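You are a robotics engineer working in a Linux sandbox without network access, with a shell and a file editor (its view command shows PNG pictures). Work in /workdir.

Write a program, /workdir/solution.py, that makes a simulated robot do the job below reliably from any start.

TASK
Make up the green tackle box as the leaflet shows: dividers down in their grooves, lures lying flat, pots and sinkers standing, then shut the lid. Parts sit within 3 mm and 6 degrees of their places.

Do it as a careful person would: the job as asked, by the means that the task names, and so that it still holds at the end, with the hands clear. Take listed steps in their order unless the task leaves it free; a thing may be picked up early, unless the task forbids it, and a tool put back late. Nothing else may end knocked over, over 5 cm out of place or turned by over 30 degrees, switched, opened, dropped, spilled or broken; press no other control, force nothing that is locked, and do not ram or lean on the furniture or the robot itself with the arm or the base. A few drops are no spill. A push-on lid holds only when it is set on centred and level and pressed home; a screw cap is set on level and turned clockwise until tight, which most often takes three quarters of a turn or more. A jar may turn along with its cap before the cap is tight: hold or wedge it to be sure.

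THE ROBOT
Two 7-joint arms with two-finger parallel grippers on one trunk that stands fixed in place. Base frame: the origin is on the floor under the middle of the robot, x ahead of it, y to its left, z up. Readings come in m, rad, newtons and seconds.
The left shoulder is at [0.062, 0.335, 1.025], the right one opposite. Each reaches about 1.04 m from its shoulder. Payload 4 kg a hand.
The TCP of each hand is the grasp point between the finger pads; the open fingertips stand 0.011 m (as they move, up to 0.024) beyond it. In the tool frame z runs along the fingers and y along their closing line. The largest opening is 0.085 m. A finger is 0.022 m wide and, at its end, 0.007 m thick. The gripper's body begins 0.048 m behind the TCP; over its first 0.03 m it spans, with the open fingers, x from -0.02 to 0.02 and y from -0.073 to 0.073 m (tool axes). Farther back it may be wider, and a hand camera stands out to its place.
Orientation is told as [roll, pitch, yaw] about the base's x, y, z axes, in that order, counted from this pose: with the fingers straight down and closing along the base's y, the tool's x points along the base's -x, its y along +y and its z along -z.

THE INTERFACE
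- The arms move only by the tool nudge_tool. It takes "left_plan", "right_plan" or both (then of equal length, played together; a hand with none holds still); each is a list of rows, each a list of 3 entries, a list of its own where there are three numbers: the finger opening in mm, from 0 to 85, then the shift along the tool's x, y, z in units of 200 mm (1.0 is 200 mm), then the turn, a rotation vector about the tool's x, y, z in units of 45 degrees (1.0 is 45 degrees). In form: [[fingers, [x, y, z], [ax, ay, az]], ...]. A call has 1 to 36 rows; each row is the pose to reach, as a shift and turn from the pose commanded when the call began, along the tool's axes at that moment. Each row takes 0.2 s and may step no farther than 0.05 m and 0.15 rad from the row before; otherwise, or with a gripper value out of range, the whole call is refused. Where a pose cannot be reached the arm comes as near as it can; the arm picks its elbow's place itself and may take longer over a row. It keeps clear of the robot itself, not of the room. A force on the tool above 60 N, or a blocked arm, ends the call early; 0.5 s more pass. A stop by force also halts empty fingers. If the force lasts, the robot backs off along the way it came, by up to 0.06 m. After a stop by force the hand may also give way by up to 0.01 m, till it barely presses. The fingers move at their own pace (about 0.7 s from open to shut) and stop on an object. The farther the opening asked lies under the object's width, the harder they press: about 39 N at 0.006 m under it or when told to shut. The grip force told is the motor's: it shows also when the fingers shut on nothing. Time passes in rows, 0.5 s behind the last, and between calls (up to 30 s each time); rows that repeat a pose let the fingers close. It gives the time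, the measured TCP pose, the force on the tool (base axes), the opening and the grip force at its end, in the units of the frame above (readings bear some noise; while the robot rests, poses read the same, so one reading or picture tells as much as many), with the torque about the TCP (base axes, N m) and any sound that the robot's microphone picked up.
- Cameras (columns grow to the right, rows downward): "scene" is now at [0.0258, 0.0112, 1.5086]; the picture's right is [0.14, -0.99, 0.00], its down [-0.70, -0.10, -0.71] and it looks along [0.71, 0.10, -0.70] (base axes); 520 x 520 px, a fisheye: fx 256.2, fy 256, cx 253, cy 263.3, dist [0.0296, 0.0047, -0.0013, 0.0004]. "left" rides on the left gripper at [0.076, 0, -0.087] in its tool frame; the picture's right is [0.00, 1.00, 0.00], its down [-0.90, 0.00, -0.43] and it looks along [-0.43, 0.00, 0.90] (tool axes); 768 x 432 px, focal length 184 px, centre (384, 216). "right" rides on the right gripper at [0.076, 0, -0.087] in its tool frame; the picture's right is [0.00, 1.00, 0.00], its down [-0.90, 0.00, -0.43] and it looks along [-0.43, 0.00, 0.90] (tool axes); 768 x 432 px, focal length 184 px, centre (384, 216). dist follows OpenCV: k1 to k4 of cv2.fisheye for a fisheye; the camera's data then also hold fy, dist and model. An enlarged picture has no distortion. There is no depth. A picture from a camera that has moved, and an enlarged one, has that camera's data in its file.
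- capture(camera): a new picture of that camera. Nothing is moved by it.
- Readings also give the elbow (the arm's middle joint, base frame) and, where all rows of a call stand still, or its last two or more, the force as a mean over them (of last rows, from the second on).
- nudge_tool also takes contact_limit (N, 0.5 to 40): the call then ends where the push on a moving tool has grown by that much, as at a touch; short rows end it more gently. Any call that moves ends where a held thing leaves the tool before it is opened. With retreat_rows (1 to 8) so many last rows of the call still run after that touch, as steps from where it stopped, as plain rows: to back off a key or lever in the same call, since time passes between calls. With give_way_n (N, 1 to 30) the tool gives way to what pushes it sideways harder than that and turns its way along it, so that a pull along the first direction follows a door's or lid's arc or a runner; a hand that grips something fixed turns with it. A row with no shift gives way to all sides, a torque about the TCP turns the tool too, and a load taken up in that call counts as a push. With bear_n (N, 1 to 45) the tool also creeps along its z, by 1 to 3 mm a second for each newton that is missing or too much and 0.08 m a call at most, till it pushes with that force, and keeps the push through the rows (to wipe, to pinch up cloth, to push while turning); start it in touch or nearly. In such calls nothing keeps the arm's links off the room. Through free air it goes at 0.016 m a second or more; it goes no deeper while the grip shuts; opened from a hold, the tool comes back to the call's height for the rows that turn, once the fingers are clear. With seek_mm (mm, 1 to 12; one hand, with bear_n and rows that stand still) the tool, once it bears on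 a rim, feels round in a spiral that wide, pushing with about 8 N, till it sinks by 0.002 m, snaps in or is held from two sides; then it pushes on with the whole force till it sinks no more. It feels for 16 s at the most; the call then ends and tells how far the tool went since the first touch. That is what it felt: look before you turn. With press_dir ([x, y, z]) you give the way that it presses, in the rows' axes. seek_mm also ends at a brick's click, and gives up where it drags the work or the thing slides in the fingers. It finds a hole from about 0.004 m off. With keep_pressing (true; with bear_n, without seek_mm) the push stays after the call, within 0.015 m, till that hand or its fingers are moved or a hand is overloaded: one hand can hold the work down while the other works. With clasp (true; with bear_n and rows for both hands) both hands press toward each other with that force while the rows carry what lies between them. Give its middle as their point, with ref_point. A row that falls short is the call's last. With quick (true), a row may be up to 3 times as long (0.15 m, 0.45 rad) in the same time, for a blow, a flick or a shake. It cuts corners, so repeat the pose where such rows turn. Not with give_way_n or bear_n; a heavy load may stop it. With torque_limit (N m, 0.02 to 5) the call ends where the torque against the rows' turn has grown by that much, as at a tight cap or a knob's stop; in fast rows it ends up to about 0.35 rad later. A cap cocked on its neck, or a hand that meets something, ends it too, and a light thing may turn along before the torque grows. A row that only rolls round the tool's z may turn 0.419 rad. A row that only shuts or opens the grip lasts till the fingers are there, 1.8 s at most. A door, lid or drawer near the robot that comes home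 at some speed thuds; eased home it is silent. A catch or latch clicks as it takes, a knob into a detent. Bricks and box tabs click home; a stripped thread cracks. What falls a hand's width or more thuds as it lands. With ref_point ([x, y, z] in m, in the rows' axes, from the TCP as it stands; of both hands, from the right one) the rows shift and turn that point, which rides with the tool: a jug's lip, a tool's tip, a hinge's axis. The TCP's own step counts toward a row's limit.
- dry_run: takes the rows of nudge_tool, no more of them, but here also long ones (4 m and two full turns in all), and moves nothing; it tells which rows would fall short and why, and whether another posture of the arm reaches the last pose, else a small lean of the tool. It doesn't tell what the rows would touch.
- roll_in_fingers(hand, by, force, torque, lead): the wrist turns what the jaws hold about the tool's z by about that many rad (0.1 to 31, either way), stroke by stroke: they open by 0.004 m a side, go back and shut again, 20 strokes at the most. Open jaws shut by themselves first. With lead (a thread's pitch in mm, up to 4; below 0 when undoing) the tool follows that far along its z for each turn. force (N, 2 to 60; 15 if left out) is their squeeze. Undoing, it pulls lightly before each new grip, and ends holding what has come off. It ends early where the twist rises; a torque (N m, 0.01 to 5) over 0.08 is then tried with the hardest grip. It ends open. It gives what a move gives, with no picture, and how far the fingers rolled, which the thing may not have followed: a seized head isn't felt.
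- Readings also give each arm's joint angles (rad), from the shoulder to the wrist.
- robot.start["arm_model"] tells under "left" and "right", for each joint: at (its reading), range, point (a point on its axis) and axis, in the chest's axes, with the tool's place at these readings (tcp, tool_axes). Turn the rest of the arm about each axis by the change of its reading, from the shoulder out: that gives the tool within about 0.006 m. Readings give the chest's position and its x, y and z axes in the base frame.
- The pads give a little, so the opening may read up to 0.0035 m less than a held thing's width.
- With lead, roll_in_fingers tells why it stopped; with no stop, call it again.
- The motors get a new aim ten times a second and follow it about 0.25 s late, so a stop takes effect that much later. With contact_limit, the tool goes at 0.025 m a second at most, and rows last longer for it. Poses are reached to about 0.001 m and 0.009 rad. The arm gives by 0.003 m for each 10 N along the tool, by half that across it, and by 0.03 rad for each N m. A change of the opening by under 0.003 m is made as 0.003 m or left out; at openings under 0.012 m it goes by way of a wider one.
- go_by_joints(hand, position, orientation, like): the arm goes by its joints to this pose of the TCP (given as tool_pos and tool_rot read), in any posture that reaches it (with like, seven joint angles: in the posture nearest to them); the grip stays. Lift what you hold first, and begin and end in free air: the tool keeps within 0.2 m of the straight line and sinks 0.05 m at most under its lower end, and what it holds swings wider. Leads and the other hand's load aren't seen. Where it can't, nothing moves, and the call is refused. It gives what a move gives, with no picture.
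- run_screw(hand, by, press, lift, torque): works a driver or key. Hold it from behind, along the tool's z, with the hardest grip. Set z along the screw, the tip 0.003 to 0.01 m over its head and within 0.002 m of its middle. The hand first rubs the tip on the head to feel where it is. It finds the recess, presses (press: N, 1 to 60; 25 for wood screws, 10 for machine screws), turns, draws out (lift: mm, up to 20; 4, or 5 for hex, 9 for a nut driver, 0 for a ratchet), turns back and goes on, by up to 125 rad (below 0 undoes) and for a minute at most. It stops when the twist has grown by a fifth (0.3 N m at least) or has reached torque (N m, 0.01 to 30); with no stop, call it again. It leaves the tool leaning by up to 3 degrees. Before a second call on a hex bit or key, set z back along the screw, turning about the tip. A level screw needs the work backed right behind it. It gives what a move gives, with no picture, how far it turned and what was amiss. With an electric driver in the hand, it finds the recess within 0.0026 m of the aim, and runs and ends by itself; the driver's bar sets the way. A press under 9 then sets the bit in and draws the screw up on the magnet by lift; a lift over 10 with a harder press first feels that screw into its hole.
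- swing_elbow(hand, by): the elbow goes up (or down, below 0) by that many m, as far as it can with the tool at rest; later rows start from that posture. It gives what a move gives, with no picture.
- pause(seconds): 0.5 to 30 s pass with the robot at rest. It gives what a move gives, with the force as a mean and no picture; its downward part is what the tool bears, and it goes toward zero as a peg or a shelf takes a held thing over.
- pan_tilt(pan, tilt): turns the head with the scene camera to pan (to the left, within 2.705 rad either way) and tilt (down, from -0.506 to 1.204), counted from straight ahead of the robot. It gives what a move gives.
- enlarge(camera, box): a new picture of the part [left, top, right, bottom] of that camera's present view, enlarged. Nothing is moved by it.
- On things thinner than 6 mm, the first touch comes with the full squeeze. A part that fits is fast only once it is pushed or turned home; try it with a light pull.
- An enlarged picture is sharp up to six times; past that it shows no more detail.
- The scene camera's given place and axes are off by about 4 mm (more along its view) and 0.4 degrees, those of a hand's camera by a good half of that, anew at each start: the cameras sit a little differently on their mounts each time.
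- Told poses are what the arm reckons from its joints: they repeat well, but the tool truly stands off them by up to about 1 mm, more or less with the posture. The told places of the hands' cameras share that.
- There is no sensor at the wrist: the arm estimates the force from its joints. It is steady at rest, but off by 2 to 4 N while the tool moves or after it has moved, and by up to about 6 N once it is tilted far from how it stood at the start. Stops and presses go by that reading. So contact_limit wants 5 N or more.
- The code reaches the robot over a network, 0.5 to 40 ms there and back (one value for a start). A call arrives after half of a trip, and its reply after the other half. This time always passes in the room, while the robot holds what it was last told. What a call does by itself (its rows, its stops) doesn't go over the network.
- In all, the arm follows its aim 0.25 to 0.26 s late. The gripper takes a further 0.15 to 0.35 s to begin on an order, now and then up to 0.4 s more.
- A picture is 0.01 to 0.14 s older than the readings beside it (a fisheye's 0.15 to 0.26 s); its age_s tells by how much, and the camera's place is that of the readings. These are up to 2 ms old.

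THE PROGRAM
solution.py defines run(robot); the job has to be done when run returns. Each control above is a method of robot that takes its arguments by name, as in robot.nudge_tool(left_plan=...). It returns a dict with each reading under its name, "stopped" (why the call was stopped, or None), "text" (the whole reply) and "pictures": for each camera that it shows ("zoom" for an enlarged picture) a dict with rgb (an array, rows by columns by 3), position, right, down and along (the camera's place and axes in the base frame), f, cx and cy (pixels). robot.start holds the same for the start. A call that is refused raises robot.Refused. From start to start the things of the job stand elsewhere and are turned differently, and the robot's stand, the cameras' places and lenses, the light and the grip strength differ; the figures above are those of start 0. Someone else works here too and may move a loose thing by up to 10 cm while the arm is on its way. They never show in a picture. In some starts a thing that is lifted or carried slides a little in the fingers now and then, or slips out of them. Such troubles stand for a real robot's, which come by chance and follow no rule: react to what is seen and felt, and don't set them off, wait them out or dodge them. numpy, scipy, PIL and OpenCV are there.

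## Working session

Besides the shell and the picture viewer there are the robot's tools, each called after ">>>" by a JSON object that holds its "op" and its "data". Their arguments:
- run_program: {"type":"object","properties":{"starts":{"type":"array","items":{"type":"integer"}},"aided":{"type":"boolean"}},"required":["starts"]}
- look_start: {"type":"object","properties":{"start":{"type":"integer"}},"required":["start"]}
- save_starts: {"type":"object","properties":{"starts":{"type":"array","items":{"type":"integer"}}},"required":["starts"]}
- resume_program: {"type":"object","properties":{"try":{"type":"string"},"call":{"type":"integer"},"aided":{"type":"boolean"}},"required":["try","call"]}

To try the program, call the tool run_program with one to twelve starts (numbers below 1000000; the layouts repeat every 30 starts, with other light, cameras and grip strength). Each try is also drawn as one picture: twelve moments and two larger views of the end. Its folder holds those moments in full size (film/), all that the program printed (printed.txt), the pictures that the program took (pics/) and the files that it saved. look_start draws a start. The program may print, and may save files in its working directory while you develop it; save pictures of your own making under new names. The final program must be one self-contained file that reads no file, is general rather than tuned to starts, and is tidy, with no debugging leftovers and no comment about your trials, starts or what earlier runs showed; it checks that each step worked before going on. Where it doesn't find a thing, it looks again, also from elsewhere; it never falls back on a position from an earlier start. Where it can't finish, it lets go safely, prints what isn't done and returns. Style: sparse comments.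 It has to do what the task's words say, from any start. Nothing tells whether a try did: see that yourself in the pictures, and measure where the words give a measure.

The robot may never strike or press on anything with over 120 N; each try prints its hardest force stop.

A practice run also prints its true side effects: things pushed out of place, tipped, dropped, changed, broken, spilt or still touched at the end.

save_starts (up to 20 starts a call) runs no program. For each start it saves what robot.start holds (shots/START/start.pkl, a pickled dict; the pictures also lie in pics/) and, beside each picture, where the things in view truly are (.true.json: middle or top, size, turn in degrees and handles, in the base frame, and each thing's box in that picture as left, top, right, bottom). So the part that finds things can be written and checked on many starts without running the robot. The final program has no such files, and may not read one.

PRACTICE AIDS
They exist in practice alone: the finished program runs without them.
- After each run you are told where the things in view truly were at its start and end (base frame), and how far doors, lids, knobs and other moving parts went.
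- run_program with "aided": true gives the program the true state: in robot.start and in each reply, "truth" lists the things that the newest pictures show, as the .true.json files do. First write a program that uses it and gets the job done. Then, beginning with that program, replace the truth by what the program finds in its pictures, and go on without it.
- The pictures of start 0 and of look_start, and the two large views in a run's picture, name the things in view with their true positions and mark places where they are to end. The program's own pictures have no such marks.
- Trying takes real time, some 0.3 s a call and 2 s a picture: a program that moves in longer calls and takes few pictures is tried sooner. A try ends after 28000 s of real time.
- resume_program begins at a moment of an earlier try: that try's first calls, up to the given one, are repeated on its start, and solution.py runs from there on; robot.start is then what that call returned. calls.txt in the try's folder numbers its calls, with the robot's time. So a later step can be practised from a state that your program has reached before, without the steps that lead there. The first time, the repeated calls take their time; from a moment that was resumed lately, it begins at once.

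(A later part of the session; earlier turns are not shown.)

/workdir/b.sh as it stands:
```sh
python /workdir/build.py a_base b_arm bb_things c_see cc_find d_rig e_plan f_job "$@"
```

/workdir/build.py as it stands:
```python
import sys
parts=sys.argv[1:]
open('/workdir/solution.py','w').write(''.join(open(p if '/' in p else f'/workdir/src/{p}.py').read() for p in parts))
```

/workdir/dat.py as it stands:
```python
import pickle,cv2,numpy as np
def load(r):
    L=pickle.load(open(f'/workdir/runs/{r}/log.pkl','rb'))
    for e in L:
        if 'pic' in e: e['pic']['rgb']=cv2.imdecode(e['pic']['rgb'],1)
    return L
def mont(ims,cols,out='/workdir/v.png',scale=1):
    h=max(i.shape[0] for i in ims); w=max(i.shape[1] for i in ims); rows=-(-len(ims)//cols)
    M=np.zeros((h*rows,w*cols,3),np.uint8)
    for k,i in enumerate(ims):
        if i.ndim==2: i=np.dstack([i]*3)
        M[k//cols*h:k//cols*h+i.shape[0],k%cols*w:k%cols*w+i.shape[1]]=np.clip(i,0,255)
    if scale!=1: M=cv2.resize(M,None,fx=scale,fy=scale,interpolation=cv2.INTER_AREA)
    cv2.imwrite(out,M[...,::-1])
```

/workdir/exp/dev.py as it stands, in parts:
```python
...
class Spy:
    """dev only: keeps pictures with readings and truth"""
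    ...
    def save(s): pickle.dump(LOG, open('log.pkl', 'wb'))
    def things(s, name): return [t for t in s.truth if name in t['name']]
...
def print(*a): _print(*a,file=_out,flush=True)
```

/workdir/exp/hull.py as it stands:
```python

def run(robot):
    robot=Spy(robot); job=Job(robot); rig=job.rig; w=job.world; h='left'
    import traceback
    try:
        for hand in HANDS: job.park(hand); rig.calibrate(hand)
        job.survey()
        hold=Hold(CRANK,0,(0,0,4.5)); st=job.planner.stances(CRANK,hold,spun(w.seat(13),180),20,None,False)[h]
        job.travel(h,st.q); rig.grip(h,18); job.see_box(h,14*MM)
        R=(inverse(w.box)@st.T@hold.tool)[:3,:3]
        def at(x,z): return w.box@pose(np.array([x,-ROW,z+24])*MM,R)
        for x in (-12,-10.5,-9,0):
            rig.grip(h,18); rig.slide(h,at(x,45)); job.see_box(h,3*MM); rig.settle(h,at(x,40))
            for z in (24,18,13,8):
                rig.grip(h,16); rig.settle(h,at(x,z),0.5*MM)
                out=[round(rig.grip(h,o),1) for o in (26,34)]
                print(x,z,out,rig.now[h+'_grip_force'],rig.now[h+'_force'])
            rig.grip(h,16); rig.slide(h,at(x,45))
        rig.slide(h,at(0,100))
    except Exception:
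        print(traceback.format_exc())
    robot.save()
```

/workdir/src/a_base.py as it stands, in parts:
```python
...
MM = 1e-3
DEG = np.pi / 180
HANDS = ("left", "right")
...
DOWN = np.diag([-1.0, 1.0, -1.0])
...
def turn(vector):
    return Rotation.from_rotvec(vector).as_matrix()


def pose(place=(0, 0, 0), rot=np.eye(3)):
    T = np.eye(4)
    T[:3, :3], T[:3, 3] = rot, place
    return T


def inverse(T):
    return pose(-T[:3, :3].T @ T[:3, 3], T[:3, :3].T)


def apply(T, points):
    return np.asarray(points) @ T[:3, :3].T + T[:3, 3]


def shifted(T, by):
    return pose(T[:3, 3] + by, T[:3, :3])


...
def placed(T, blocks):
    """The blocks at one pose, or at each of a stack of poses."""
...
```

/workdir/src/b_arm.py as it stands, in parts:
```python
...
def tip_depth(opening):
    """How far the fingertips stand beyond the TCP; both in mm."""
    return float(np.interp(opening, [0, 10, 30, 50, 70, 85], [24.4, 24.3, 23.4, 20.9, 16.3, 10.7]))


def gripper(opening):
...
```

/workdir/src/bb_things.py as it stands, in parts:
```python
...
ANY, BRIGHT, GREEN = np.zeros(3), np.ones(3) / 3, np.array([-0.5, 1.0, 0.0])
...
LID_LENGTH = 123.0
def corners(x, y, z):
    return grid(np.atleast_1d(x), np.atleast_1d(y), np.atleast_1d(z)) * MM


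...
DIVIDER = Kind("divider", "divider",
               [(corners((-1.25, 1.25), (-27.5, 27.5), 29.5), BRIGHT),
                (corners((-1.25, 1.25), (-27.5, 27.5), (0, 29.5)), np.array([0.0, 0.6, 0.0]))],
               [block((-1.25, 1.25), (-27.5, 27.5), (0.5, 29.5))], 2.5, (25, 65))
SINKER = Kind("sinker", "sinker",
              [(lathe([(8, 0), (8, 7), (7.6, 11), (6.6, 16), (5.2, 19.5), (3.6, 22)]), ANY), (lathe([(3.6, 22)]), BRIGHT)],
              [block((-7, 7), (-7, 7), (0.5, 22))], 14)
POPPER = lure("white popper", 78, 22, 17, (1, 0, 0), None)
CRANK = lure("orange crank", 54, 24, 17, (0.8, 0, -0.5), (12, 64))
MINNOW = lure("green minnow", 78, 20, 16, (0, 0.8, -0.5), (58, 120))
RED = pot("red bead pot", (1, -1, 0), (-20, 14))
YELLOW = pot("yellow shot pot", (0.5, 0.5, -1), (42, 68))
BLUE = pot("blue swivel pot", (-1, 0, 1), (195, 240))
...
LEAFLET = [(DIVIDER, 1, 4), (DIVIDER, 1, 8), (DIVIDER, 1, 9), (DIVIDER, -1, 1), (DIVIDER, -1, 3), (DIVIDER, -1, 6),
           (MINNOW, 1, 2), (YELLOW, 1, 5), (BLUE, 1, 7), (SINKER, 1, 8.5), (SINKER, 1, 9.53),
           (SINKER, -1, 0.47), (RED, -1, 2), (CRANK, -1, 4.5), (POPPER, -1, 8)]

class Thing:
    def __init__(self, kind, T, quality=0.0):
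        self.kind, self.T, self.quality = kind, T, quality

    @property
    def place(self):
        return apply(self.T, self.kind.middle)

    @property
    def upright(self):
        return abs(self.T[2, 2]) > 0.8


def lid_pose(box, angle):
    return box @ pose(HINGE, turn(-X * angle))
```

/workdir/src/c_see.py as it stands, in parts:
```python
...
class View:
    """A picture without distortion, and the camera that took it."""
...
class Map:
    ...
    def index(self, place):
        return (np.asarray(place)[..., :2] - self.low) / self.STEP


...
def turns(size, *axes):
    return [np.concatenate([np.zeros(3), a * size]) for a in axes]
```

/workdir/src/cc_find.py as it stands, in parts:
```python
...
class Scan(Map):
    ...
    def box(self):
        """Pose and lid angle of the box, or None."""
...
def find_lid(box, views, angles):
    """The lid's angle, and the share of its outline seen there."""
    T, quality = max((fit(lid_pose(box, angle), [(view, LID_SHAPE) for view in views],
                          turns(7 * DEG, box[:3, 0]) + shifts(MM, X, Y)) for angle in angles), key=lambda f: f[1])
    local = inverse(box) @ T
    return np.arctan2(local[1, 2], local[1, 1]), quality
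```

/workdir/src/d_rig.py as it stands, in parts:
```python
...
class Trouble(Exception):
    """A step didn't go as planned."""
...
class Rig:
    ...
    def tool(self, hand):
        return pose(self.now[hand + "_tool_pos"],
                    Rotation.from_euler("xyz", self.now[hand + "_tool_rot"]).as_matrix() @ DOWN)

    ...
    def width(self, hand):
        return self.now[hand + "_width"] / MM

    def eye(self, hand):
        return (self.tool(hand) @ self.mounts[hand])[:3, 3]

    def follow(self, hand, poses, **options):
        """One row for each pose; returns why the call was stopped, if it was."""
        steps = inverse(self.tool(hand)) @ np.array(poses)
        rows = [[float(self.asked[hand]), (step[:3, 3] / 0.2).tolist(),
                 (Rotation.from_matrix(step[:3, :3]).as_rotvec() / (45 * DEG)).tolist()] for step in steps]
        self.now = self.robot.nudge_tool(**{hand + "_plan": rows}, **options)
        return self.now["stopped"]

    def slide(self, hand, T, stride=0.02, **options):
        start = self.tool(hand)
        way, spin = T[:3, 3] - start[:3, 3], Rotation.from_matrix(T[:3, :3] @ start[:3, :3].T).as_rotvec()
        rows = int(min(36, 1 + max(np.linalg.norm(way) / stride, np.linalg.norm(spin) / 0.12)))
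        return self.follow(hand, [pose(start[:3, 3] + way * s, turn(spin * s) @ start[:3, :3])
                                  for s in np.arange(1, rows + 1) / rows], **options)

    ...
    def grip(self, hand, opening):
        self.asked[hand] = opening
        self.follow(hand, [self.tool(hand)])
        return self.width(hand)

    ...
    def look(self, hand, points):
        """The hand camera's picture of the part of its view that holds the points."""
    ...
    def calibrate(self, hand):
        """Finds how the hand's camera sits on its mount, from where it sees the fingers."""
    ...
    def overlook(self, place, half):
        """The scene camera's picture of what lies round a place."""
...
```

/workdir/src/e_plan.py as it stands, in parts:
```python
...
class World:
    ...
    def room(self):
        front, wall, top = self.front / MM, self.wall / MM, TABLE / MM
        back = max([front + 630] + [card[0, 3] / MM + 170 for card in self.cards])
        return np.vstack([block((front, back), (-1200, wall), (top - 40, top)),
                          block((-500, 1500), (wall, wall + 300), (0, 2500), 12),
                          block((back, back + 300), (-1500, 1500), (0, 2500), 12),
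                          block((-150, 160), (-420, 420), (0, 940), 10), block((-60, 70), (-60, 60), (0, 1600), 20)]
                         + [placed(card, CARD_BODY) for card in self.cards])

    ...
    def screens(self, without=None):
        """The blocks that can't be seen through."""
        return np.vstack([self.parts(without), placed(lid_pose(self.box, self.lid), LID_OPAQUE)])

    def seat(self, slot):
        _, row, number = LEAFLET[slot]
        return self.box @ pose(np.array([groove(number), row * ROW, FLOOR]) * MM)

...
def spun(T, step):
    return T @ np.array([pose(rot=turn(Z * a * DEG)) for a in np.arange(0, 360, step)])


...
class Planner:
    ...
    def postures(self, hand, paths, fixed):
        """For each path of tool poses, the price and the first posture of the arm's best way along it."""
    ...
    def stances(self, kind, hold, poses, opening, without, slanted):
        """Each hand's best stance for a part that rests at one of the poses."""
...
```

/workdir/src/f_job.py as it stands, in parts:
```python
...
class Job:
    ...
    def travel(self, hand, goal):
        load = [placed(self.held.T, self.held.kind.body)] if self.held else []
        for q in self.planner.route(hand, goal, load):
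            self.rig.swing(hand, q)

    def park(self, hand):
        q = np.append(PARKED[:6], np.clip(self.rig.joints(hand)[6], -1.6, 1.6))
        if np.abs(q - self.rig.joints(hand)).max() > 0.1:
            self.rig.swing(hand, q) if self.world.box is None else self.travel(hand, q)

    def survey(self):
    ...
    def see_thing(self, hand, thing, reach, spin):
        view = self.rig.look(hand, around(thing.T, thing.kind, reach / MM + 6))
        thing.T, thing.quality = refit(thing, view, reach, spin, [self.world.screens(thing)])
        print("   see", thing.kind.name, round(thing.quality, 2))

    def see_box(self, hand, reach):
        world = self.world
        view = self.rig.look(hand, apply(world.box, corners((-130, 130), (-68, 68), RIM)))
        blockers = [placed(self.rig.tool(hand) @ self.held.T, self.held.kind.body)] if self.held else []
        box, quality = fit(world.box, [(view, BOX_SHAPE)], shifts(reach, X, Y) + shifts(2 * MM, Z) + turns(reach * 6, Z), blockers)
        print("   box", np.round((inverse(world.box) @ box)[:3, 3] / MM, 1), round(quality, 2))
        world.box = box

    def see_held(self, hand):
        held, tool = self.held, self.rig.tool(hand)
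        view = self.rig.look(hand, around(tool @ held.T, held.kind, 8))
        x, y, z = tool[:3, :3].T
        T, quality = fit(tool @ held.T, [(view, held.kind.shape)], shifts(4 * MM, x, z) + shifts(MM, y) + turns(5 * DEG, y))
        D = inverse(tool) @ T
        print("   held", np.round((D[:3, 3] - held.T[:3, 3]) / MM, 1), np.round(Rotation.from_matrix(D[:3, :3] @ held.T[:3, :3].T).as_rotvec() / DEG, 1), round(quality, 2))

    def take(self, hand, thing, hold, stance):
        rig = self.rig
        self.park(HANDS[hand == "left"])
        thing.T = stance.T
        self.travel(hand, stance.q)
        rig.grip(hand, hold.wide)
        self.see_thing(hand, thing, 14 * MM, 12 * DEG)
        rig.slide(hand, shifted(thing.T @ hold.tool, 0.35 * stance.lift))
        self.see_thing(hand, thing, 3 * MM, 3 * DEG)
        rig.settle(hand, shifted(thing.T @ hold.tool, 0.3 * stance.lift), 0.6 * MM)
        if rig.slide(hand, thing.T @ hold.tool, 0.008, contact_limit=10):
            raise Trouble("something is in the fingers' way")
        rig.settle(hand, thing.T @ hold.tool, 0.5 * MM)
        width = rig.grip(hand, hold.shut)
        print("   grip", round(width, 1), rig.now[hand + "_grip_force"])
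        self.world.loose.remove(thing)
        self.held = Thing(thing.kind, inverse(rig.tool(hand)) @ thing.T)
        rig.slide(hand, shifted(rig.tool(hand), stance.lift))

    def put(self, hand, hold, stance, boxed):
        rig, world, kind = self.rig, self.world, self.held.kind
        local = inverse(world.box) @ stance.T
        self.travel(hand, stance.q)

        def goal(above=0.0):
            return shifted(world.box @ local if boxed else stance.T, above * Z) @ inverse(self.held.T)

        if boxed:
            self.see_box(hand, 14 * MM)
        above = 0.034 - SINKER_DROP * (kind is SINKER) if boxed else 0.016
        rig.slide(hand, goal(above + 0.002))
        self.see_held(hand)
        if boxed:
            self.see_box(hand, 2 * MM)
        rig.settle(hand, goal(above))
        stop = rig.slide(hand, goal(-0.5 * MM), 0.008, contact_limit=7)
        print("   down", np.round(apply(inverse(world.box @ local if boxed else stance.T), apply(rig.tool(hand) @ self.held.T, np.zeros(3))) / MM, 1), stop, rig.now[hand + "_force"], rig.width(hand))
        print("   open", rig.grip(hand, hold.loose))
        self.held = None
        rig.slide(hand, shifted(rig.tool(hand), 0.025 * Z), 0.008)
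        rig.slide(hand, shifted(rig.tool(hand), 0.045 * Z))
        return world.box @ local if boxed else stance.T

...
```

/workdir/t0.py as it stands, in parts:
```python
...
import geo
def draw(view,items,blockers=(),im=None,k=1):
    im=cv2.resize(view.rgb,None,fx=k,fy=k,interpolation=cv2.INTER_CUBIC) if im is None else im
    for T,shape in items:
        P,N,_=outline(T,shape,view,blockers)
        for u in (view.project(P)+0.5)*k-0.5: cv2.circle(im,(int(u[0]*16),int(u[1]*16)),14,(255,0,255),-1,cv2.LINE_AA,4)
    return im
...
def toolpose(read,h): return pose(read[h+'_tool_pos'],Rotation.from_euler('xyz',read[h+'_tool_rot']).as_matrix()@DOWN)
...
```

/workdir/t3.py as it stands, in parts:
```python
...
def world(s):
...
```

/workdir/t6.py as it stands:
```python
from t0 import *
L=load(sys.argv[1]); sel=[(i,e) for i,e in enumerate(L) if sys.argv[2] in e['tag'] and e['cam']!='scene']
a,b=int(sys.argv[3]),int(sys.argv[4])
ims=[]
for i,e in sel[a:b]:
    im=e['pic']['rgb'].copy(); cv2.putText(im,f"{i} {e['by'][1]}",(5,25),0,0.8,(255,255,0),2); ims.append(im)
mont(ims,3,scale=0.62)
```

>>> {"op": "run_program", "data": {"starts": [14]}}

```text
start 14: the program ran to its end; ended at 39 s after 34 calls; force stops 1, the hardest at 71 N; side effects: tb base is still touched; picture: runs/017_start14/film.png
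truly, at the start (base frame, m): green tackle box middle [0.54, 0.082, 0.757], turned -88.0 degrees; box divider middle [0.409, 0.446, 0.761], turned -100.0 degrees; box divider middle [0.403, 0.412, 0.761], turned -100.0 degrees; box divider middle [0.397, 0.379, 0.761], turned -100.0 degrees; box divider middle [0.392, 0.345, 0.761], turned -100.0 degrees; box divider middle [0.386, 0.312, 0.761], turned -100.0 degrees; box divider middle [0.38, 0.278, 0.761], turned -100.0 degrees; green minnow lure middle [0.547, 0.412, 0.748], turned -94.0 degrees; white popper lure middle [0.582, 0.277, 0.748], turned -40.0 degrees; orange crank lure middle [0.644, 0.449, 0.748], turned 114.0 degrees; yellow shot pot middle [0.681, 0.084, 0.753], turned -87.0 degrees; blue swivel pot middle [0.358, -0.085, 0.753], turned 47.0 degrees; red bead pot middle [0.429, -0.109, 0.753], turned 65.0 degrees; bell sinker middle [0.344, -0.221, 0.753], turned -138.0 degrees; bell sinker middle [0.431, 0.112, 0.753], turned 139.0 degrees; bell sinker middle [0.639, -0.117, 0.753], turned -139.0 degrees
truly, at the end (base frame, m): green tackle box middle [0.57, 0.022, 0.757], turned -83.0 degrees; box divider middle [0.409, 0.446, 0.761], turned -100.0 degrees; box divider middle [0.403, 0.412, 0.761], turned -100.0 degrees; box divider middle [0.397, 0.379, 0.761], turned -100.0 degrees; box divider middle [0.392, 0.345, 0.761], turned -100.0 degrees; box divider middle [0.386, 0.312, 0.761], turned -100.0 degrees; box divider middle [0.38, 0.278, 0.761], turned -100.0 degrees; green minnow lure middle [0.547, 0.412, 0.748], turned -94.0 degrees; white popper lure middle [0.582, 0.277, 0.748], turned -40.0 degrees; orange crank lure middle [0.644, 0.449, 0.748], turned 114.0 degrees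; yellow shot pot middle [0.681, 0.084, 0.753], turned -87.0 degrees; blue swivel pot middle [0.358, -0.085, 0.753], turned 47.0 degrees; red bead pot middle [0.429, -0.109, 0.753], turned 65.0 degrees; bell sinker middle [0.344, -0.221, 0.753], turned -138.0 degrees; bell sinker middle [0.431, 0.112, 0.753], turned 139.0 degrees; bell sinker middle [0.639, -0.117, 0.753], turned -139.0 degrees
```

```bash
cd /workdir && cat runs/017*/log.txt
```

```text
   box [-1.5  7.5 -0.3] 0.74
   box [0.8 0.8 0.4] 0.08
   [34 38s] stops so far: 1, the hardest at 71 N | stopped in row 1 (left hand): the force on the tool passed its limit at 71 N (the readings are from after the stop); the commanded pose is now the measured one
Traceback (most recent call last):
  File "solution.py", line 1157, in run
    rig.grip(h,16); rig.settle(h,at(x,z),0.5*MM)
                    ~~~~~~~~~~^^^^^^^^^^^^^^^^^^
  File "solution.py", line 711, in settle
    raise Trouble(self.now["stopped"])
<run_path>.Trouble: stopped in row 1 (left hand): the force on the tool passed its limit at 71 N (the readings are from after the stop); the commanded pose is now the measured one
```

```bash
cd /workdir
sed -i 's/block((-150, 160), (-420, 420), (0, 940), 10)/block((-150, 147), (-600, 600), (0, 900), 8)/' src/e_plan.py
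python - <<'E'
p='/workdir/src/f_job.py'; s=open(p).read()
s=s.replace("        world.box = box\n","        world.box = box\n        return quality\n")
open(p,'w').write(s)
p='/workdir/exp/hull.py'; s=open(p).read()
s=s.replace("        R=(inv","""        rig.slide(h,shifted(rig.tool(h),-0.03*Z))
        if job.see_box(h,14*MM)<0.5:
            rig.slide(h,shifted(rig.tool(h),0.03*Z)); job.park(h); job.survey()
            st=job.planner.stances(CRANK,hold,spun(w.seat(13),180),20,None,False)[h]; job.travel(h,st.q); job.see_box(h,14*MM)
        R=(inv""").replace("job.see_box(h,3*MM);","assert job.see_box(h,3*MM)>0.5;")
open(p,'w').write(s)
E
sh b.sh exp/dev.py exp/hull.py
```

```text
(no output)
```

>>> {"op": "run_program", "data": {"starts": [14], "aided": true}}

```text
start 14: the program ran to its end; ended at 148 s after 148 calls; force stops 0; side effects: none; picture: runs/018_start14/film.png
truly, at the start (base frame, m): green tackle box middle [0.54, 0.082, 0.757], turned -88.0 degrees; box divider middle [0.409, 0.446, 0.761], turned -100.0 degrees; box divider middle [0.403, 0.412, 0.761], turned -100.0 degrees; box divider middle [0.397, 0.379, 0.761], turned -100.0 degrees; box divider middle [0.392, 0.345, 0.761], turned -100.0 degrees; box divider middle [0.386, 0.312, 0.761], turned -100.0 degrees; box divider middle [0.38, 0.278, 0.761], turned -100.0 degrees; green minnow lure middle [0.547, 0.412, 0.748], turned -94.0 degrees; white popper lure middle [0.582, 0.277, 0.748], turned -40.0 degrees; orange crank lure middle [0.644, 0.449, 0.748], turned 114.0 degrees; yellow shot pot middle [0.681, 0.084, 0.753], turned -87.0 degrees; blue swivel pot middle [0.358, -0.085, 0.753], turned 47.0 degrees; red bead pot middle [0.429, -0.109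, 0.753], turned 65.0 degrees; bell sinker middle [0.344, -0.221, 0.753], turned -138.0 degrees; bell sinker middle [0.431, 0.112, 0.753], turned 139.0 degrees; bell sinker middle [0.639, -0.117, 0.753], turned -139.0 degrees
truly, at the end (base frame, m): green tackle box middle [0.541, 0.081, 0.757], turned -88.0 degrees; box divider middle [0.409, 0.446, 0.761], turned -100.0 degrees; box divider middle [0.403, 0.412, 0.761], turned -100.0 degrees; box divider middle [0.397, 0.379, 0.761], turned -100.0 degrees; box divider middle [0.392, 0.345, 0.761], turned -100.0 degrees; box divider middle [0.386, 0.312, 0.761], turned -100.0 degrees; box divider middle [0.38, 0.278, 0.761], turned -100.0 degrees; green minnow lure middle [0.547, 0.412, 0.748], turned -94.0 degrees; white popper lure middle [0.582, 0.277, 0.748], turned -40.0 degrees; orange crank lure middle [0.644, 0.449, 0.748], turned 114.0 degrees; yellow shot pot middle [0.681, 0.084, 0.753], turned -87.0 degrees; blue swivel pot middle [0.358, -0.085, 0.753], turned 47.0 degrees; red bead pot middle [0.429, -0.109, 0.753], turned 65.0 degrees; bell sinker middle [0.344, -0.221, 0.753], turned -138.0 degrees; bell sinker middle [0.431, 0.112, 0.753], turned 139.0 degrees; bell sinker middle [0.639, -0.117, 0.753], turned -139.0 degrees
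```

```bash
cd /workdir && cat runs/018*/log.txt
```

```text
   box [-1.3  7.9 -0. ] 0.74
   box [-0.1 -0.  -0. ] 0.74
   box [-0.  -0.1 -0.3] 0.74
-12 24 [26.0, 33.9] 0.0 [-0.4, -0.4, 2.2]
-12 18 [25.5, 33.3] 0.0 [-0.6, -0.7, -0.8]
-12 13 [25.5, 32.8] 0.1 [0.1, -0.9, -0.2]
-12 8 [26.0, 31.1] 0.1 [-0.6, -0.6, 0.4]
   box [ 0.1 -0.1  0.1] 0.75
-10.5 24 [26.0, 33.9] 0.0 [0.2, 2.0, 1.2]
-10.5 18 [26.0, 33.6] 0.1 [-0.3, -0.9, -0.4]
-10.5 13 [26.0, 33.3] 0.1 [1.8, -0.9, -1.1]
-10.5 8 [25.5, 31.6] 0.0 [1.4, -0.8, 0.0]
   box [0.6 0.5 0.1] 0.75
-9 24 [24.9, 34.4] 0.0 [-0.1, -0.6, 1.0]
-9 18 [25.2, 34.7] 0.1 [-0.1, -1.3, -1.4]
-9 13 [24.9, 34.4] 0.0 [0.2, -1.7, -1.4]
-9 8 [24.1, 33.3] 0.1 [0.2, -0.4, 0.0]
   box [-0.1  0.2 -0.1] 0.74
0 24 [25.2, 34.7] 0.0 [0.3, -0.9, 1.4]
0 18 [25.2, 34.7] 0.1 [0.3, -0.2, -0.2]
0 13 [24.9, 34.4] 0.2 [-0.2, -1.1, 1.9]
0 8 [22.7, 32.8] 0.1 [0.1, -0.2, 0.2]
```

```bash
cd /workdir && cat > t6.py <<'E'
from t0 import *
L=load(sys.argv[1]); sel=[(i,e) for i,e in enumerate(L) if any(k in e['tag'] for k in sys.argv[2].split(',')) and e['cam']!='scene' and (len(sys.argv)<6 or any(k in e['by'][1] for k in sys.argv[5].split(',')))]
a,b=int(sys.argv[3]),int(sys.argv[4])
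ims=[]
for i,e in sel[a:b]:
    im=(255*(e['pic']['rgb']/255.)**0.8).astype(np.uint8)
    for f in e.get('fits',[])[-2:]:
        v=View(e['pic'],f['camera'],placed(toolpose(e['read'],e['cam']),gripper(e['read'][e['cam']+'_width']*1e3))); draw(v,[(f['T'],f['shape'])],f['blockers'],im)
    cv2.putText(im,f"{i} {e['by'][1]} "+' '.join('%.2f'%f['q'] for f in e.get('fits',[])[-2:]),(5,25),0,0.8,(255,255,0),2); ims.append(im)
mont(ims,3,scale=0.62)
E
python t6.py 016_start14 minnow,crank,popper 0 18
```

```text
(no output)
```

View /workdir/v.png

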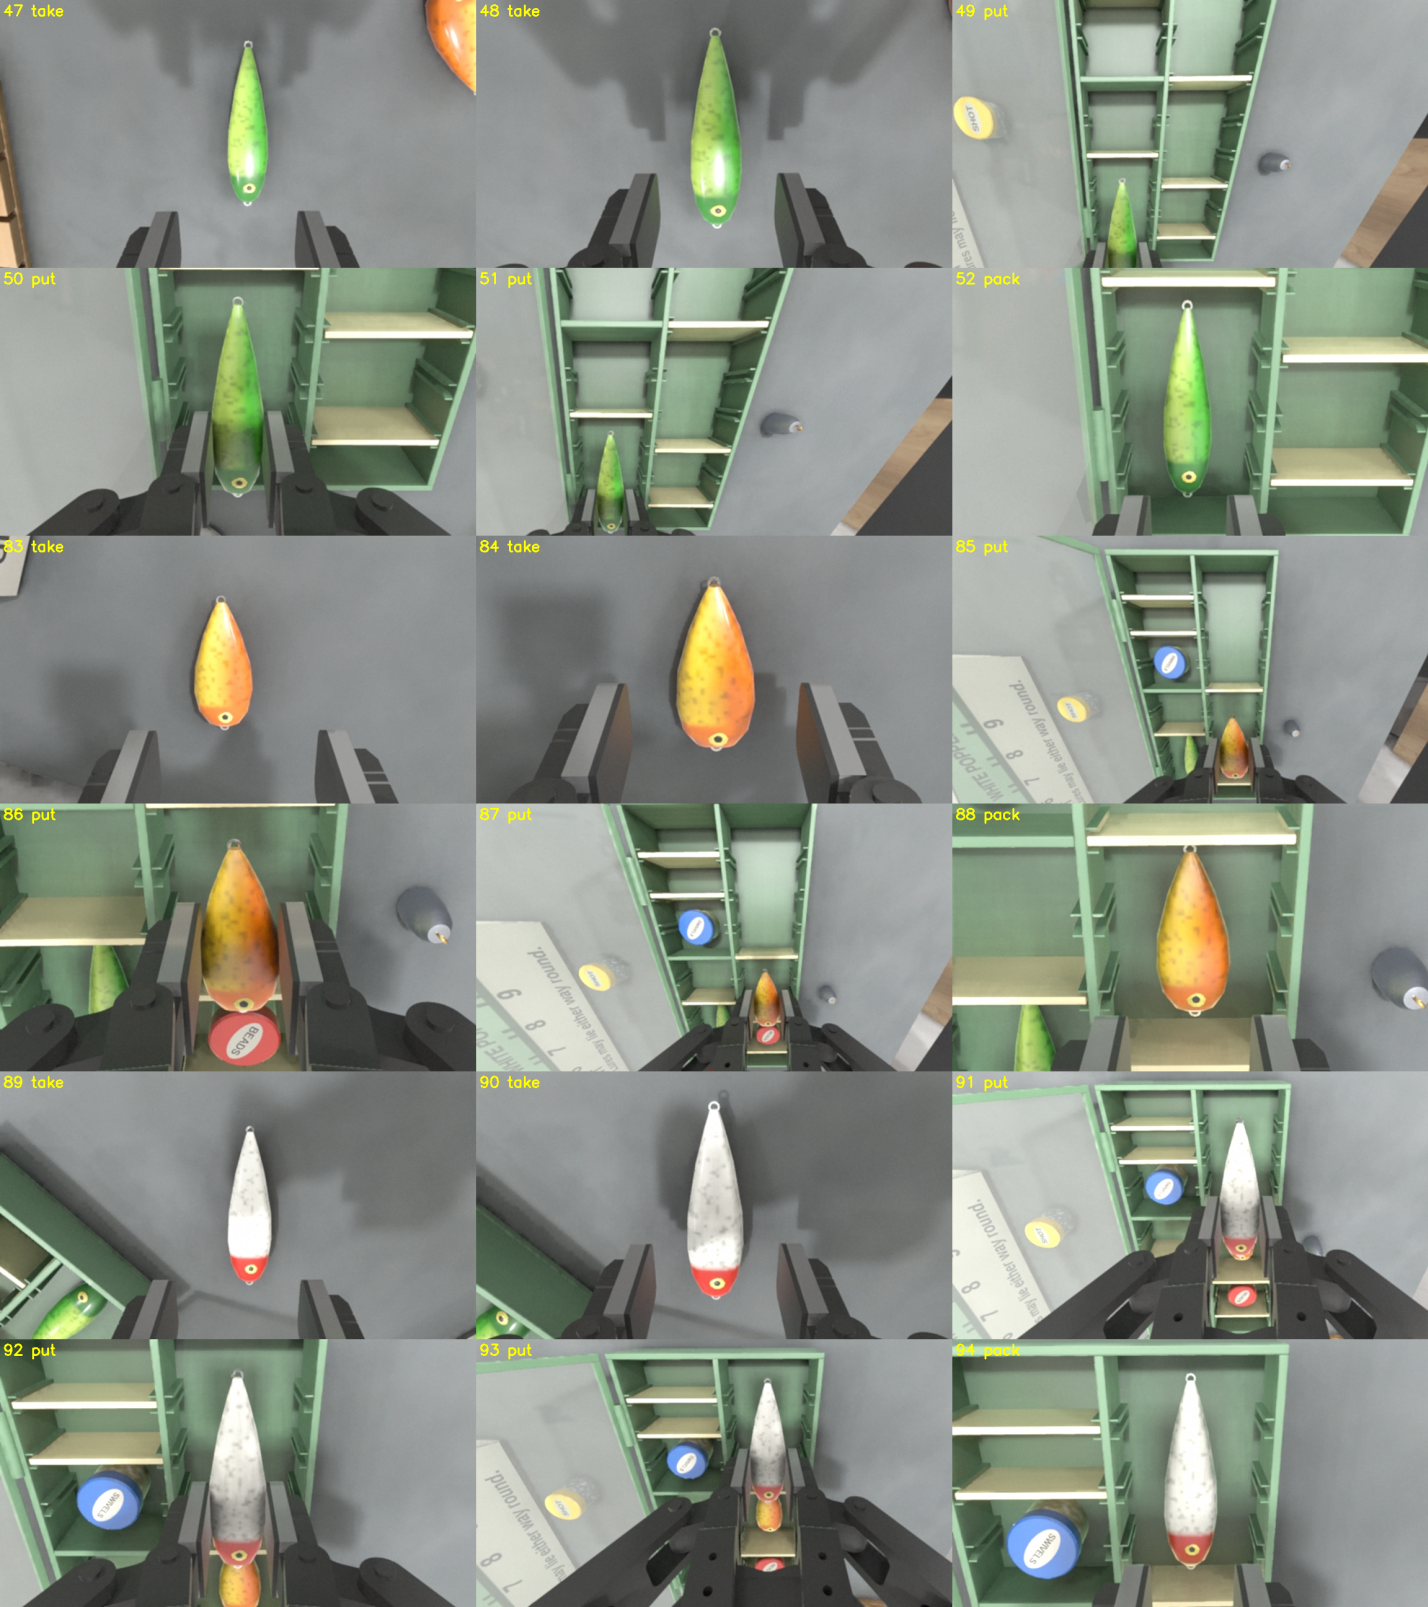

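```bash
cd /workdir && python - <<'E'
from t0 import *
L=load('016_start14'); last=None
for i,e in enumerate(L):
    m=[t for t in (e['truth'] or []) if 'minnow' in t['name']]; b=[t for t in (e['truth'] or []) if 'tackle' in t['name']]
    if m:
        c=(m[0]['centre'],m[0]['tilt'],m[0]['yaw'],b[0]['centre'] if b else None)
        if c!=last: print(i,e['n'],e['read']['t'],e['tag'],e['by'][1:],c)
        last=c
E
sed -n '345,356p' runs/016_start14/calls.txt
```

```text
0 3 4.5  ['run', '<module>'] ([0.547, 0.412, 0.748], 3, -94.0, [0.54, 0.082, 0.757])
49 205 235.8 green minnow ['put', 'pack'] ([0.568, 0.156, 0.821], 3, 91.0, [0.54, 0.082, 0.757])
50 207 236.8 green minnow ['put', 'pack'] ([0.567, 0.156, 0.787], 3, 92.0, [0.54, 0.082, 0.757])
52 218 246.3 green minnow ['pack', 'run'] ([0.568, 0.157, 0.752], 3, 92.0, [0.54, 0.082, 0.757])
82 355 412.2 red bead pot ['pack', 'run'] ([0.564, 0.156, 0.751], 25, 92.0, [0.54, 0.082, 0.757])
88 380 437.2 orange crank ['pack', 'run'] ([0.564, 0.156, 0.751], 25, 92.0, [0.539, 0.082, 0.757])
345 403.6 s enlarge
346 404.6 s nudge_tool
347 404.6 s enlarge
348 404.7 s enlarge
349 405.5 s nudge_tool
350 406.3 s nudge_tool
351 408.5 s nudge_tool
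352 409.8 s nudge_tool
353 411.1 s nudge_tool
354 412.2 s nudge_tool
355 412.3 s enlarge
356 415.6 s go_by_joints
```

```bash
cd /workdir && python - <<'E'
p='src/bb_things.py'; s=open(p).read()
a=s.index("           (MINNOW, 1, 2)"); b=s.index("class Thing")
s=s[:a]+'''           (YELLOW, 1, 5), (BLUE, 1, 7), (RED, -1, 2), (SINKER, 1, 8.5), (SINKER, 1, 9.53), (SINKER, -1, 0.47),
           (CRANK, -1, 4.5), (POPPER, -1, 8), (MINNOW, 1, 2)]


'''+s[b:]
s=s.replace('''                (corners((-1.25, 1.25), (-27.5, 27.5), (0, 29.5)), np.array([0.0, 0.6, 0.0]))],''','''                (corners((-1.25, 1.25), (-27.5, 27.5), (0, 29.5)), ANY)]
               + [(corners((-1.25, 1.25), y, z), ANY) for y in (-27.5, 27.5) for z in (0, 29.5)],''')
open(p,'w').write(s)
p='src/f_job.py'; s=open(p).read()
s=s.replace('''        print("   see", thing.kind.name, round(thing.quality, 2))
''','''        print("   see", thing.kind.name, round(thing.quality, 2))
        if thing.quality < 0.35:
            raise Trouble("not there")
''').replace('''        world.box = box
''','''        if quality < 0.4:
            raise Trouble("box not there")
        world.box = box
''').replace('''        rig.slide(hand, shifted(rig.tool(hand), stance.lift))
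''','''        self.see_held(hand)
        rig.slide(hand, shifted(rig.tool(hand), stance.lift))
        if rig.now["stopped"] or rig.width(hand) < hold.shut + 1:
            raise Trouble("lost")
''').replace("[self.world.screens(thing)])","[self.world.screens(thing), placed(thing.T, thing.kind.body)[:thing.kind is DIVIDER]])").replace("turns(5 * DEG, y))","turns(5 * DEG, y),\n                         [placed(tool @ held.T, held.kind.body)[:held.kind is DIVIDER]])")
open(p,'w').write(s)
E
sh b.sh exp/dev.py exp/x.py
```

```text
(no output)
```

>>> {"op": "run_program", "data": {"starts": [13,18,48], "aided": true}}

```text
start 13: the program ran to its end; ended at 479 s after 432 calls; force stops 0; side effects: none; picture: runs/019_start13/film.png
truly, at the start (base frame, m): green tackle box middle [0.519, 0.038, 0.757], turned -24.0 degrees; box divider middle [0.419, 0.411, 0.761], turned -83.0 degrees; box divider middle [0.423, 0.377, 0.761], turned -83.0 degrees; box divider middle [0.427, 0.344, 0.761], turned -83.0 degrees; box divider middle [0.431, 0.31, 0.761], turned -83.0 degrees; box divider middle [0.436, 0.276, 0.761], turned -83.0 degrees; box divider middle [0.44, 0.242, 0.761], turned -83.0 degrees; green minnow lure middle [0.698, 0.194, 0.748], turned -3.0 degrees; white popper lure middle [0.612, 0.26, 0.748], turned -179.0 degrees; orange crank lure middle [0.625, 0.422, 0.748], turned 44.0 degrees; yellow shot pot middle [0.688, -0.343, 0.753], turned -124.0 degrees; blue swivel pot middle [0.544, -0.213, 0.753], turned 47.0 degrees; red bead pot middle [0.67, -0.124, 0.753], turned 88.0 degrees; bell sinker middle [0.615, -0.098, 0.753], turned 24.0 degrees; bell sinker middle [0.775, -0.161, 0.753], turned 50.0 degrees;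 bell sinker middle [0.794, -0.036, 0.753], turned -109.0 degrees
truly, at the end (base frame, m): green tackle box middle [0.518, 0.038, 0.757], turned -25.0 degrees; box divider middle [0.617, 0.024, 0.759], turned 155.0 degrees; box divider middle [0.418, 0.051, 0.759], turned 155.0 degrees; box divider middle [0.595, 0.034, 0.759], turned 156.0 degrees; box divider middle [0.508, 0.074, 0.759], turned 155.0 degrees; box divider middle [0.461, 0.031, 0.759], turned 155.0 degrees; box divider middle [0.527, 0.001, 0.759], turned 155.0 degrees; green minnow lure middle [0.698, 0.194, 0.748], turned -3.0 degrees; white popper lure middle [0.57, -0.019, 0.752], turned 155.0 degrees; orange crank lure middle [0.495, 0.015, 0.752], turned -25.0 degrees; yellow shot pot middle [0.531, 0.065, 0.757], turned -114.0 degrees; blue swivel pot middle [0.574, 0.044, 0.757], turned 51.0 degrees; red bead pot middle [0.441, 0.041, 0.757], turned 91.0 degrees; bell sinker middle [0.407, 0.057, 0.757], turned 66.0 degrees; bell sinker middle [0.629, 0.018, 0.757], turned 66.0 degrees; bell sinker middle [0.607, 0.029, 0.757], turned -116.0 degrees

start 18: the program ran to its end; ended at 310 s after 267 calls; force stops 0; side effects: none; picture: runs/019_start18/film.png
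truly, at the start (base frame, m): green tackle box middle [0.517, -0.046, 0.757], turned -94.0 degrees; box divider middle [0.373, 0.369, 0.761], turned -63.0 degrees; box divider middle [0.388, 0.339, 0.761], turned -63.0 degrees; box divider middle [0.404, 0.308, 0.761], turned -63.0 degrees; box divider middle [0.419, 0.278, 0.761], turned -63.0 degrees; box divider middle [0.434, 0.247, 0.761], turned -63.0 degrees; box divider middle [0.449, 0.217, 0.761], turned -63.0 degrees; green minnow lure middle [0.349, 0.009, 0.748], turned -81.0 degrees; white popper lure middle [0.618, 0.44, 0.748], turned 139.0 degrees; orange crank lure middle [0.353, 0.427, 0.748], turned -176.0 degrees; yellow shot pot middle [0.389, -0.189, 0.753], turned -144.0 degrees; blue swivel pot middle [0.45, -0.369, 0.753], turned -29.0 degrees; red bead pot middle [0.335, -0.381, 0.753], turned -44.0 degrees; bell sinker middle [0.416, 0.01, 0.753], turned 62.0 degrees; bell sinker middle [0.299, -0.085, 0.753], turned -94.0 degrees; bell sinker middle [0.559, -0.219, 0.753], turned 40.0 degrees
truly, at the end (base frame, m): green tackle box middle [0.517, -0.047, 0.757], turned -94.0 degrees; box divider middle [0.487, -0.069, 0.759], turned -94.0 degrees; box divider middle [0.491, 0.003, 0.759], turned -94.0 degrees; box divider middle [0.493, 0.051, 0.759], turned -94.0 degrees; box divider middle [0.489, 0.297, 0.741], turned 27.0 degrees; box divider middle [0.542, -0.121, 0.759], turned 86.0 degrees; box divider middle [0.548, -0.025, 0.759], turned 86.0 degrees; green minnow lure middle [0.424, 0.031, 0.747], turned -67.0 degrees; white popper lure middle [0.618, 0.44, 0.748], turned 139.0 degrees; orange crank lure middle [0.353, 0.427, 0.748], turned -176.0 degrees; yellow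 shot pot middle [0.547, -0.049, 0.757], turned -117.0 degrees; blue swivel pot middle [0.544, -0.096, 0.757], turned 22.0 degrees; red bead pot middle [0.432, -0.31, 0.753], turned -29.0 degrees; bell sinker middle [0.337, -0.057, 0.748], turned -26.0 degrees; bell sinker middle [0.382, -0.129, 0.753], turned -93.0 degrees; bell sinker middle [0.559, -0.219, 0.753], turned 40.0 degrees

start 48: the program ran to its end; ended at 427 s after 372 calls; force stops 0; side effects: tb sinker1 is still touched; picture: runs/019_start48/film.png
truly, at the start (base frame, m): green tackle box middle [0.517, -0.046, 0.757], turned -94.0 degrees; box divider middle [0.373, 0.369, 0.761], turned -63.0 degrees; box divider middle [0.388, 0.339, 0.761], turned -63.0 degrees; box divider middle [0.404, 0.308, 0.761], turned -63.0 degrees; box divider middle [0.419, 0.278, 0.761], turned -63.0 degrees; box divider middle [0.434, 0.247, 0.761], turned -63.0 degrees; box divider middle [0.449, 0.217, 0.761], turned -63.0 degrees; green minnow lure middle [0.349, 0.009, 0.748], turned -81.0 degrees; white popper lure middle [0.618, 0.44, 0.748], turned 139.0 degrees; orange crank lure middle [0.353, 0.427, 0.748], turned -176.0 degrees; yellow shot pot middle [0.389, -0.189, 0.753], turned -144.0 degrees; blue swivel pot middle [0.45, -0.369, 0.753], turned -29.0 degrees; red bead pot middle [0.335, -0.381, 0.753], turned -44.0 degrees; bell sinker middle [0.416, 0.01, 0.753], turned 62.0 degrees; bell sinker middle [0.299, -0.085, 0.753], turned -94.0 degrees; bell sinker middle [0.559, -0.219, 0.753], turned 40.0 degrees
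truly, at the end (base frame, m): green tackle box middle [0.517, -0.047, 0.757], turned -94.0 degrees; box divider middle [0.486, -0.069, 0.759], turned -94.0 degrees; box divider middle [0.492, 0.005, 0.773], turned -91.0 degrees; box divider middle [0.493, 0.051, 0.759], turned -94.0 degrees; box divider middle [0.506, -0.007, 0.767], turned -13.0 degrees; box divider middle [0.541, -0.121, 0.759], turned 86.0 degrees; box divider middle [0.547, -0.026, 0.759], turned 86.0 degrees; green minnow lure middle [0.551, 0.022, 0.752], turned -94.0 degrees; white popper lure middle [0.618, 0.44, 0.748], turned 139.0 degrees; orange crank lure middle [0.353, 0.427, 0.748], turned -176.0 degrees; yellow shot pot middle [0.546, -0.05, 0.757], turned -120.0 degrees; blue swivel pot middle [0.543, -0.098, 0.757], turned 32.0 degrees; red bead pot middle [0.492, 0.027, 0.757], turned 19.0 degrees; bell sinker middle [0.394, -0.335, 1.151], turned 44.0 degrees; bell sinker middle [0.539, -0.158, 0.757], turned -29.0 degrees; bell sinker middle [0.54, -0.134, 0.757], turned 42.0 degrees
```

```bash
cd /workdir; for r in runs/019*; do echo $r; grep -E "TROUBLE|END|stopped|Error" $r/log.txt | sed 's/stopped in row . (.* hand): the force on the tool changed.*got/CONTACT/' | cut -c1-420; done
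```

```text
runs/019_start13
   [129 151s] CONTACT
   down [0.5 0.3 0.1] CONTACT [0.6, -2.0, 3.8] 2.4
TROUBLE 14 IndexError('list index out of range') [array([ 0.56 , -0.014,  0.843]), array([ 0.4  , -0.328,  1.175])]
END divid -0,-1,z19,t0 | divid -0,-1,z19,t0 | divid -0,-1,z19,t0 | divid -0,-1,z19,t0 | divid -1,-1,z19,t0 | divid -0,-0,z19,t0 | minno 170,187,z8,t3,y22 | poppe -1,-1,z12,t3,y0 | crank 1,-1,z12,t3,y0 | shot 1,0,z17,t0 | swive 0,-1,z17,t0 | bead 1,0,z17,t0 | sinke -0,0,z17,t0 | sinke 0,-1,z17,t0 | sinke 1,-0,z17,t0
runs/019_start18
   [84 116s] stopped (left hand): the held thing left the tool; the commanded pose is now the measured one
TROUBLE 2 Trouble('stopped (left hand): the held thing left the tool; the commanded pose i [array([0.464, 0.241, 0.867]), array([ 0.401, -0.329,  1.175])]
   [235 259s] stopped (right hand): the held thing left the tool; the commanded pose is now the measured one
TROUBLE 8 Trouble('stopped (right hand): the held thing left the tool; the commanded pose  [array([0.4  , 0.331, 1.175]), array([ 0.432, -0.299,  0.858])]
TROUBLE 9 Trouble('it found no way there; nothing moved') [array([0.401, 0.328, 1.176]), array([0.423, 0.021, 0.924])]
TROUBLE 10 Trouble('it found no way there; nothing moved') [array([0.401, 0.328, 1.176]), array([0.423, 0.021, 0.924])]
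TROUBLE 11 Trouble('not there') [array([ 0.307, -0.079,  0.802]), array([ 0.401, -0.329,  1.175])]
TROUBLE 12 TypeError('cannot unpack non-iterable NoneType object') [array([ 0.307, -0.079,  0.872]), array([ 0.401, -0.329,  1.175])]
TROUBLE 13 TypeError('cannot unpack non-iterable NoneType object') [array([ 0.307, -0.079,  0.872]), array([ 0.401, -0.329,  1.175])]
TROUBLE 14 Trouble('not there') [array([0.4  , 0.329, 1.176]), array([0.35 , 0.004, 0.838])]
END divid -0,1,z19,t0 | divid -0,0,z19,t0 | divid -0,-1,z19,t0 | divid -245,-21,z1,t90 | divid 0,0,z19,t0 | divid 0,-0,z19,t0 | minno 0,-127,z7,t25,y27 | poppe -565,98,z8,t3,y53 | crank -450,-165,z8,t3,y-82 | shot 0,1,z17,t0 | swive -1,1,z17,t0 | bead 340,-38,z13,t0 | sinke 130,-149,z8,t90 | sinke 7,-159,z13,t0 | sinke 60,24,z13,t0
runs/019_start48
   [97 132s] heard: thud | stopped (left hand): the held thing left the tool; the commanded pose is now the measured one
TROUBLE 2 Trouble('stopped (left hand): the held thing left the tool; the commanded pose i [array([0.573, 0.019, 0.918]), array([ 0.4  , -0.329,  1.175])]
   [150 183s] CONTACT
   down [ 1.2 -0.  31.4] CONTACT [1.1, -1.7, 1.0] 2.5999999999999996
   [269 300s] CONTACT
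   down [ 0.  -0.5  4.6] CONTACT [1.4, -0.6, 2.4] 27.5
TROUBLE 11 Trouble('it found no way there; nothing moved') [array([0.4  , 0.329, 1.175]), array([0.446, 0.007, 0.992])]
TROUBLE 12 TypeError('cannot unpack non-iterable NoneType object') [array([0.4  , 0.329, 1.175]), array([0.446, 0.007, 0.992])]
TROUBLE 13 TypeError('cannot unpack non-iterable NoneType object') [array([0.4  , 0.329, 1.175]), array([0.446, 0.007, 0.992])]
END divid 0,0,z19,t0 | divid -2,1,z33,t50 | divid -0,-1,z19,t0 | divid 9,16,z27,t66 | divid 0,-1,z19,t0 | divid 1,-1,z19,t0 | minno 1,-0,z12,t3,y0 | poppe -565,98,z8,t3,y53 | crank -450,-166,z8,t3,y-82 | shot 1,-0,z17,t0 | swive 1,-0,z17,t0 | bead -0,-0,z17,t0 | sinke 187,-133,z411,t41 | sinke 1,-0,z17,t0 | sinke 1,-1,z17,t0
```

```bash
cd /workdir
cat > exp/lid.py <<'E'

def run(robot):
    robot=Spy(robot); job=Job(robot); rig=job.rig; w=job.world; h='left'
    import traceback
    try:
        for hand in HANDS: job.park(hand); rig.calibrate(hand)
        job.survey()
        def tool(a,lean,op,flip):
            R=turn(X*lean*DEG)@turn(Z*flip*DEG)@DOWN
            edge=apply(lid_pose(np.eye(4),a*DEG),np.array([-60,-LID_LENGTH,1])*MM)
            side=np.interp(a,[70,100],[1,0.3])*(op/2-1.5)
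            fwd=turn(X*lean*DEG)@Y
            return w.box@pose(edge+fwd*side*MM*np.interp(a,[80,100],[1,-0.0])-R[:,2]*(tip_depth(op)-np.interp(a,[10,60],[6,10]))*MM,R)
        T=tool(125,0,30,0); c=rig.chains[h]
        p,q=job.planner.postures(h,np.array([[shifted(T,0.05*Z),T]]),w.room())
        job.travel(h,q[0]); rig.grip(h,30); job.see_box(h,14*MM)
        robot.tag='lid'; v=rig.look(h,apply(lid_pose(w.box,w.lid),corners((-130,130),(-135,0),0)))
        print(find_lid(w.box,[v],[w.lid]),w.lid)
        rig.slide(h,tool(125,0,30,0),0.008,contact_limit=8)
        for A in ((120,85),(80,40),(35,15),(12,6)):
            rig.follow(h,[tool(a,np.interp(a,[20,90],[25,0]),30,0) for a in np.linspace(*A,9)])
            print(A,rig.now[h+'_force']); robot.capture(camera=h); rig.overlook(w.box[:3,3],60)
        rig.slide(h,shifted(rig.tool(h),-0.012*w.box[:3,1]),0.002)
        robot.capture(camera=h); rig.overlook(w.box[:3,3],60)
        rig.slide(h,shifted(rig.tool(h),0.05*Z)); rig.grip(h,0)
        P=w.box@pose(np.array([0,-56,37+24.4])*MM,DOWN)
        rig.slide(h,shifted(P,0.03*Z)); robot.capture(camera=h)
        for f in (6,12,20,30,40):
            rig.slide(h,shifted(P,0.012*Z)); rig.slide(h,shifted(P,-0.02*Z),0.004,contact_limit=f)
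            print(f,((inverse(w.box)@rig.tool(h))[:3,3]/MM-[0,0,24.4]).round(1),rig.now[h+'_force'])
        rig.slide(h,shifted(P,0.03*Z)); robot.capture(camera=h)
        rig.slide(h,shifted(P,0.1*Z)); job.park(h); rig.overlook(w.box[:3,3],60)
    except Exception:
        print(traceback.format_exc())
    robot.save()
E
sh b.sh exp/dev.py exp/lid.py
```

```text
(no output)
```

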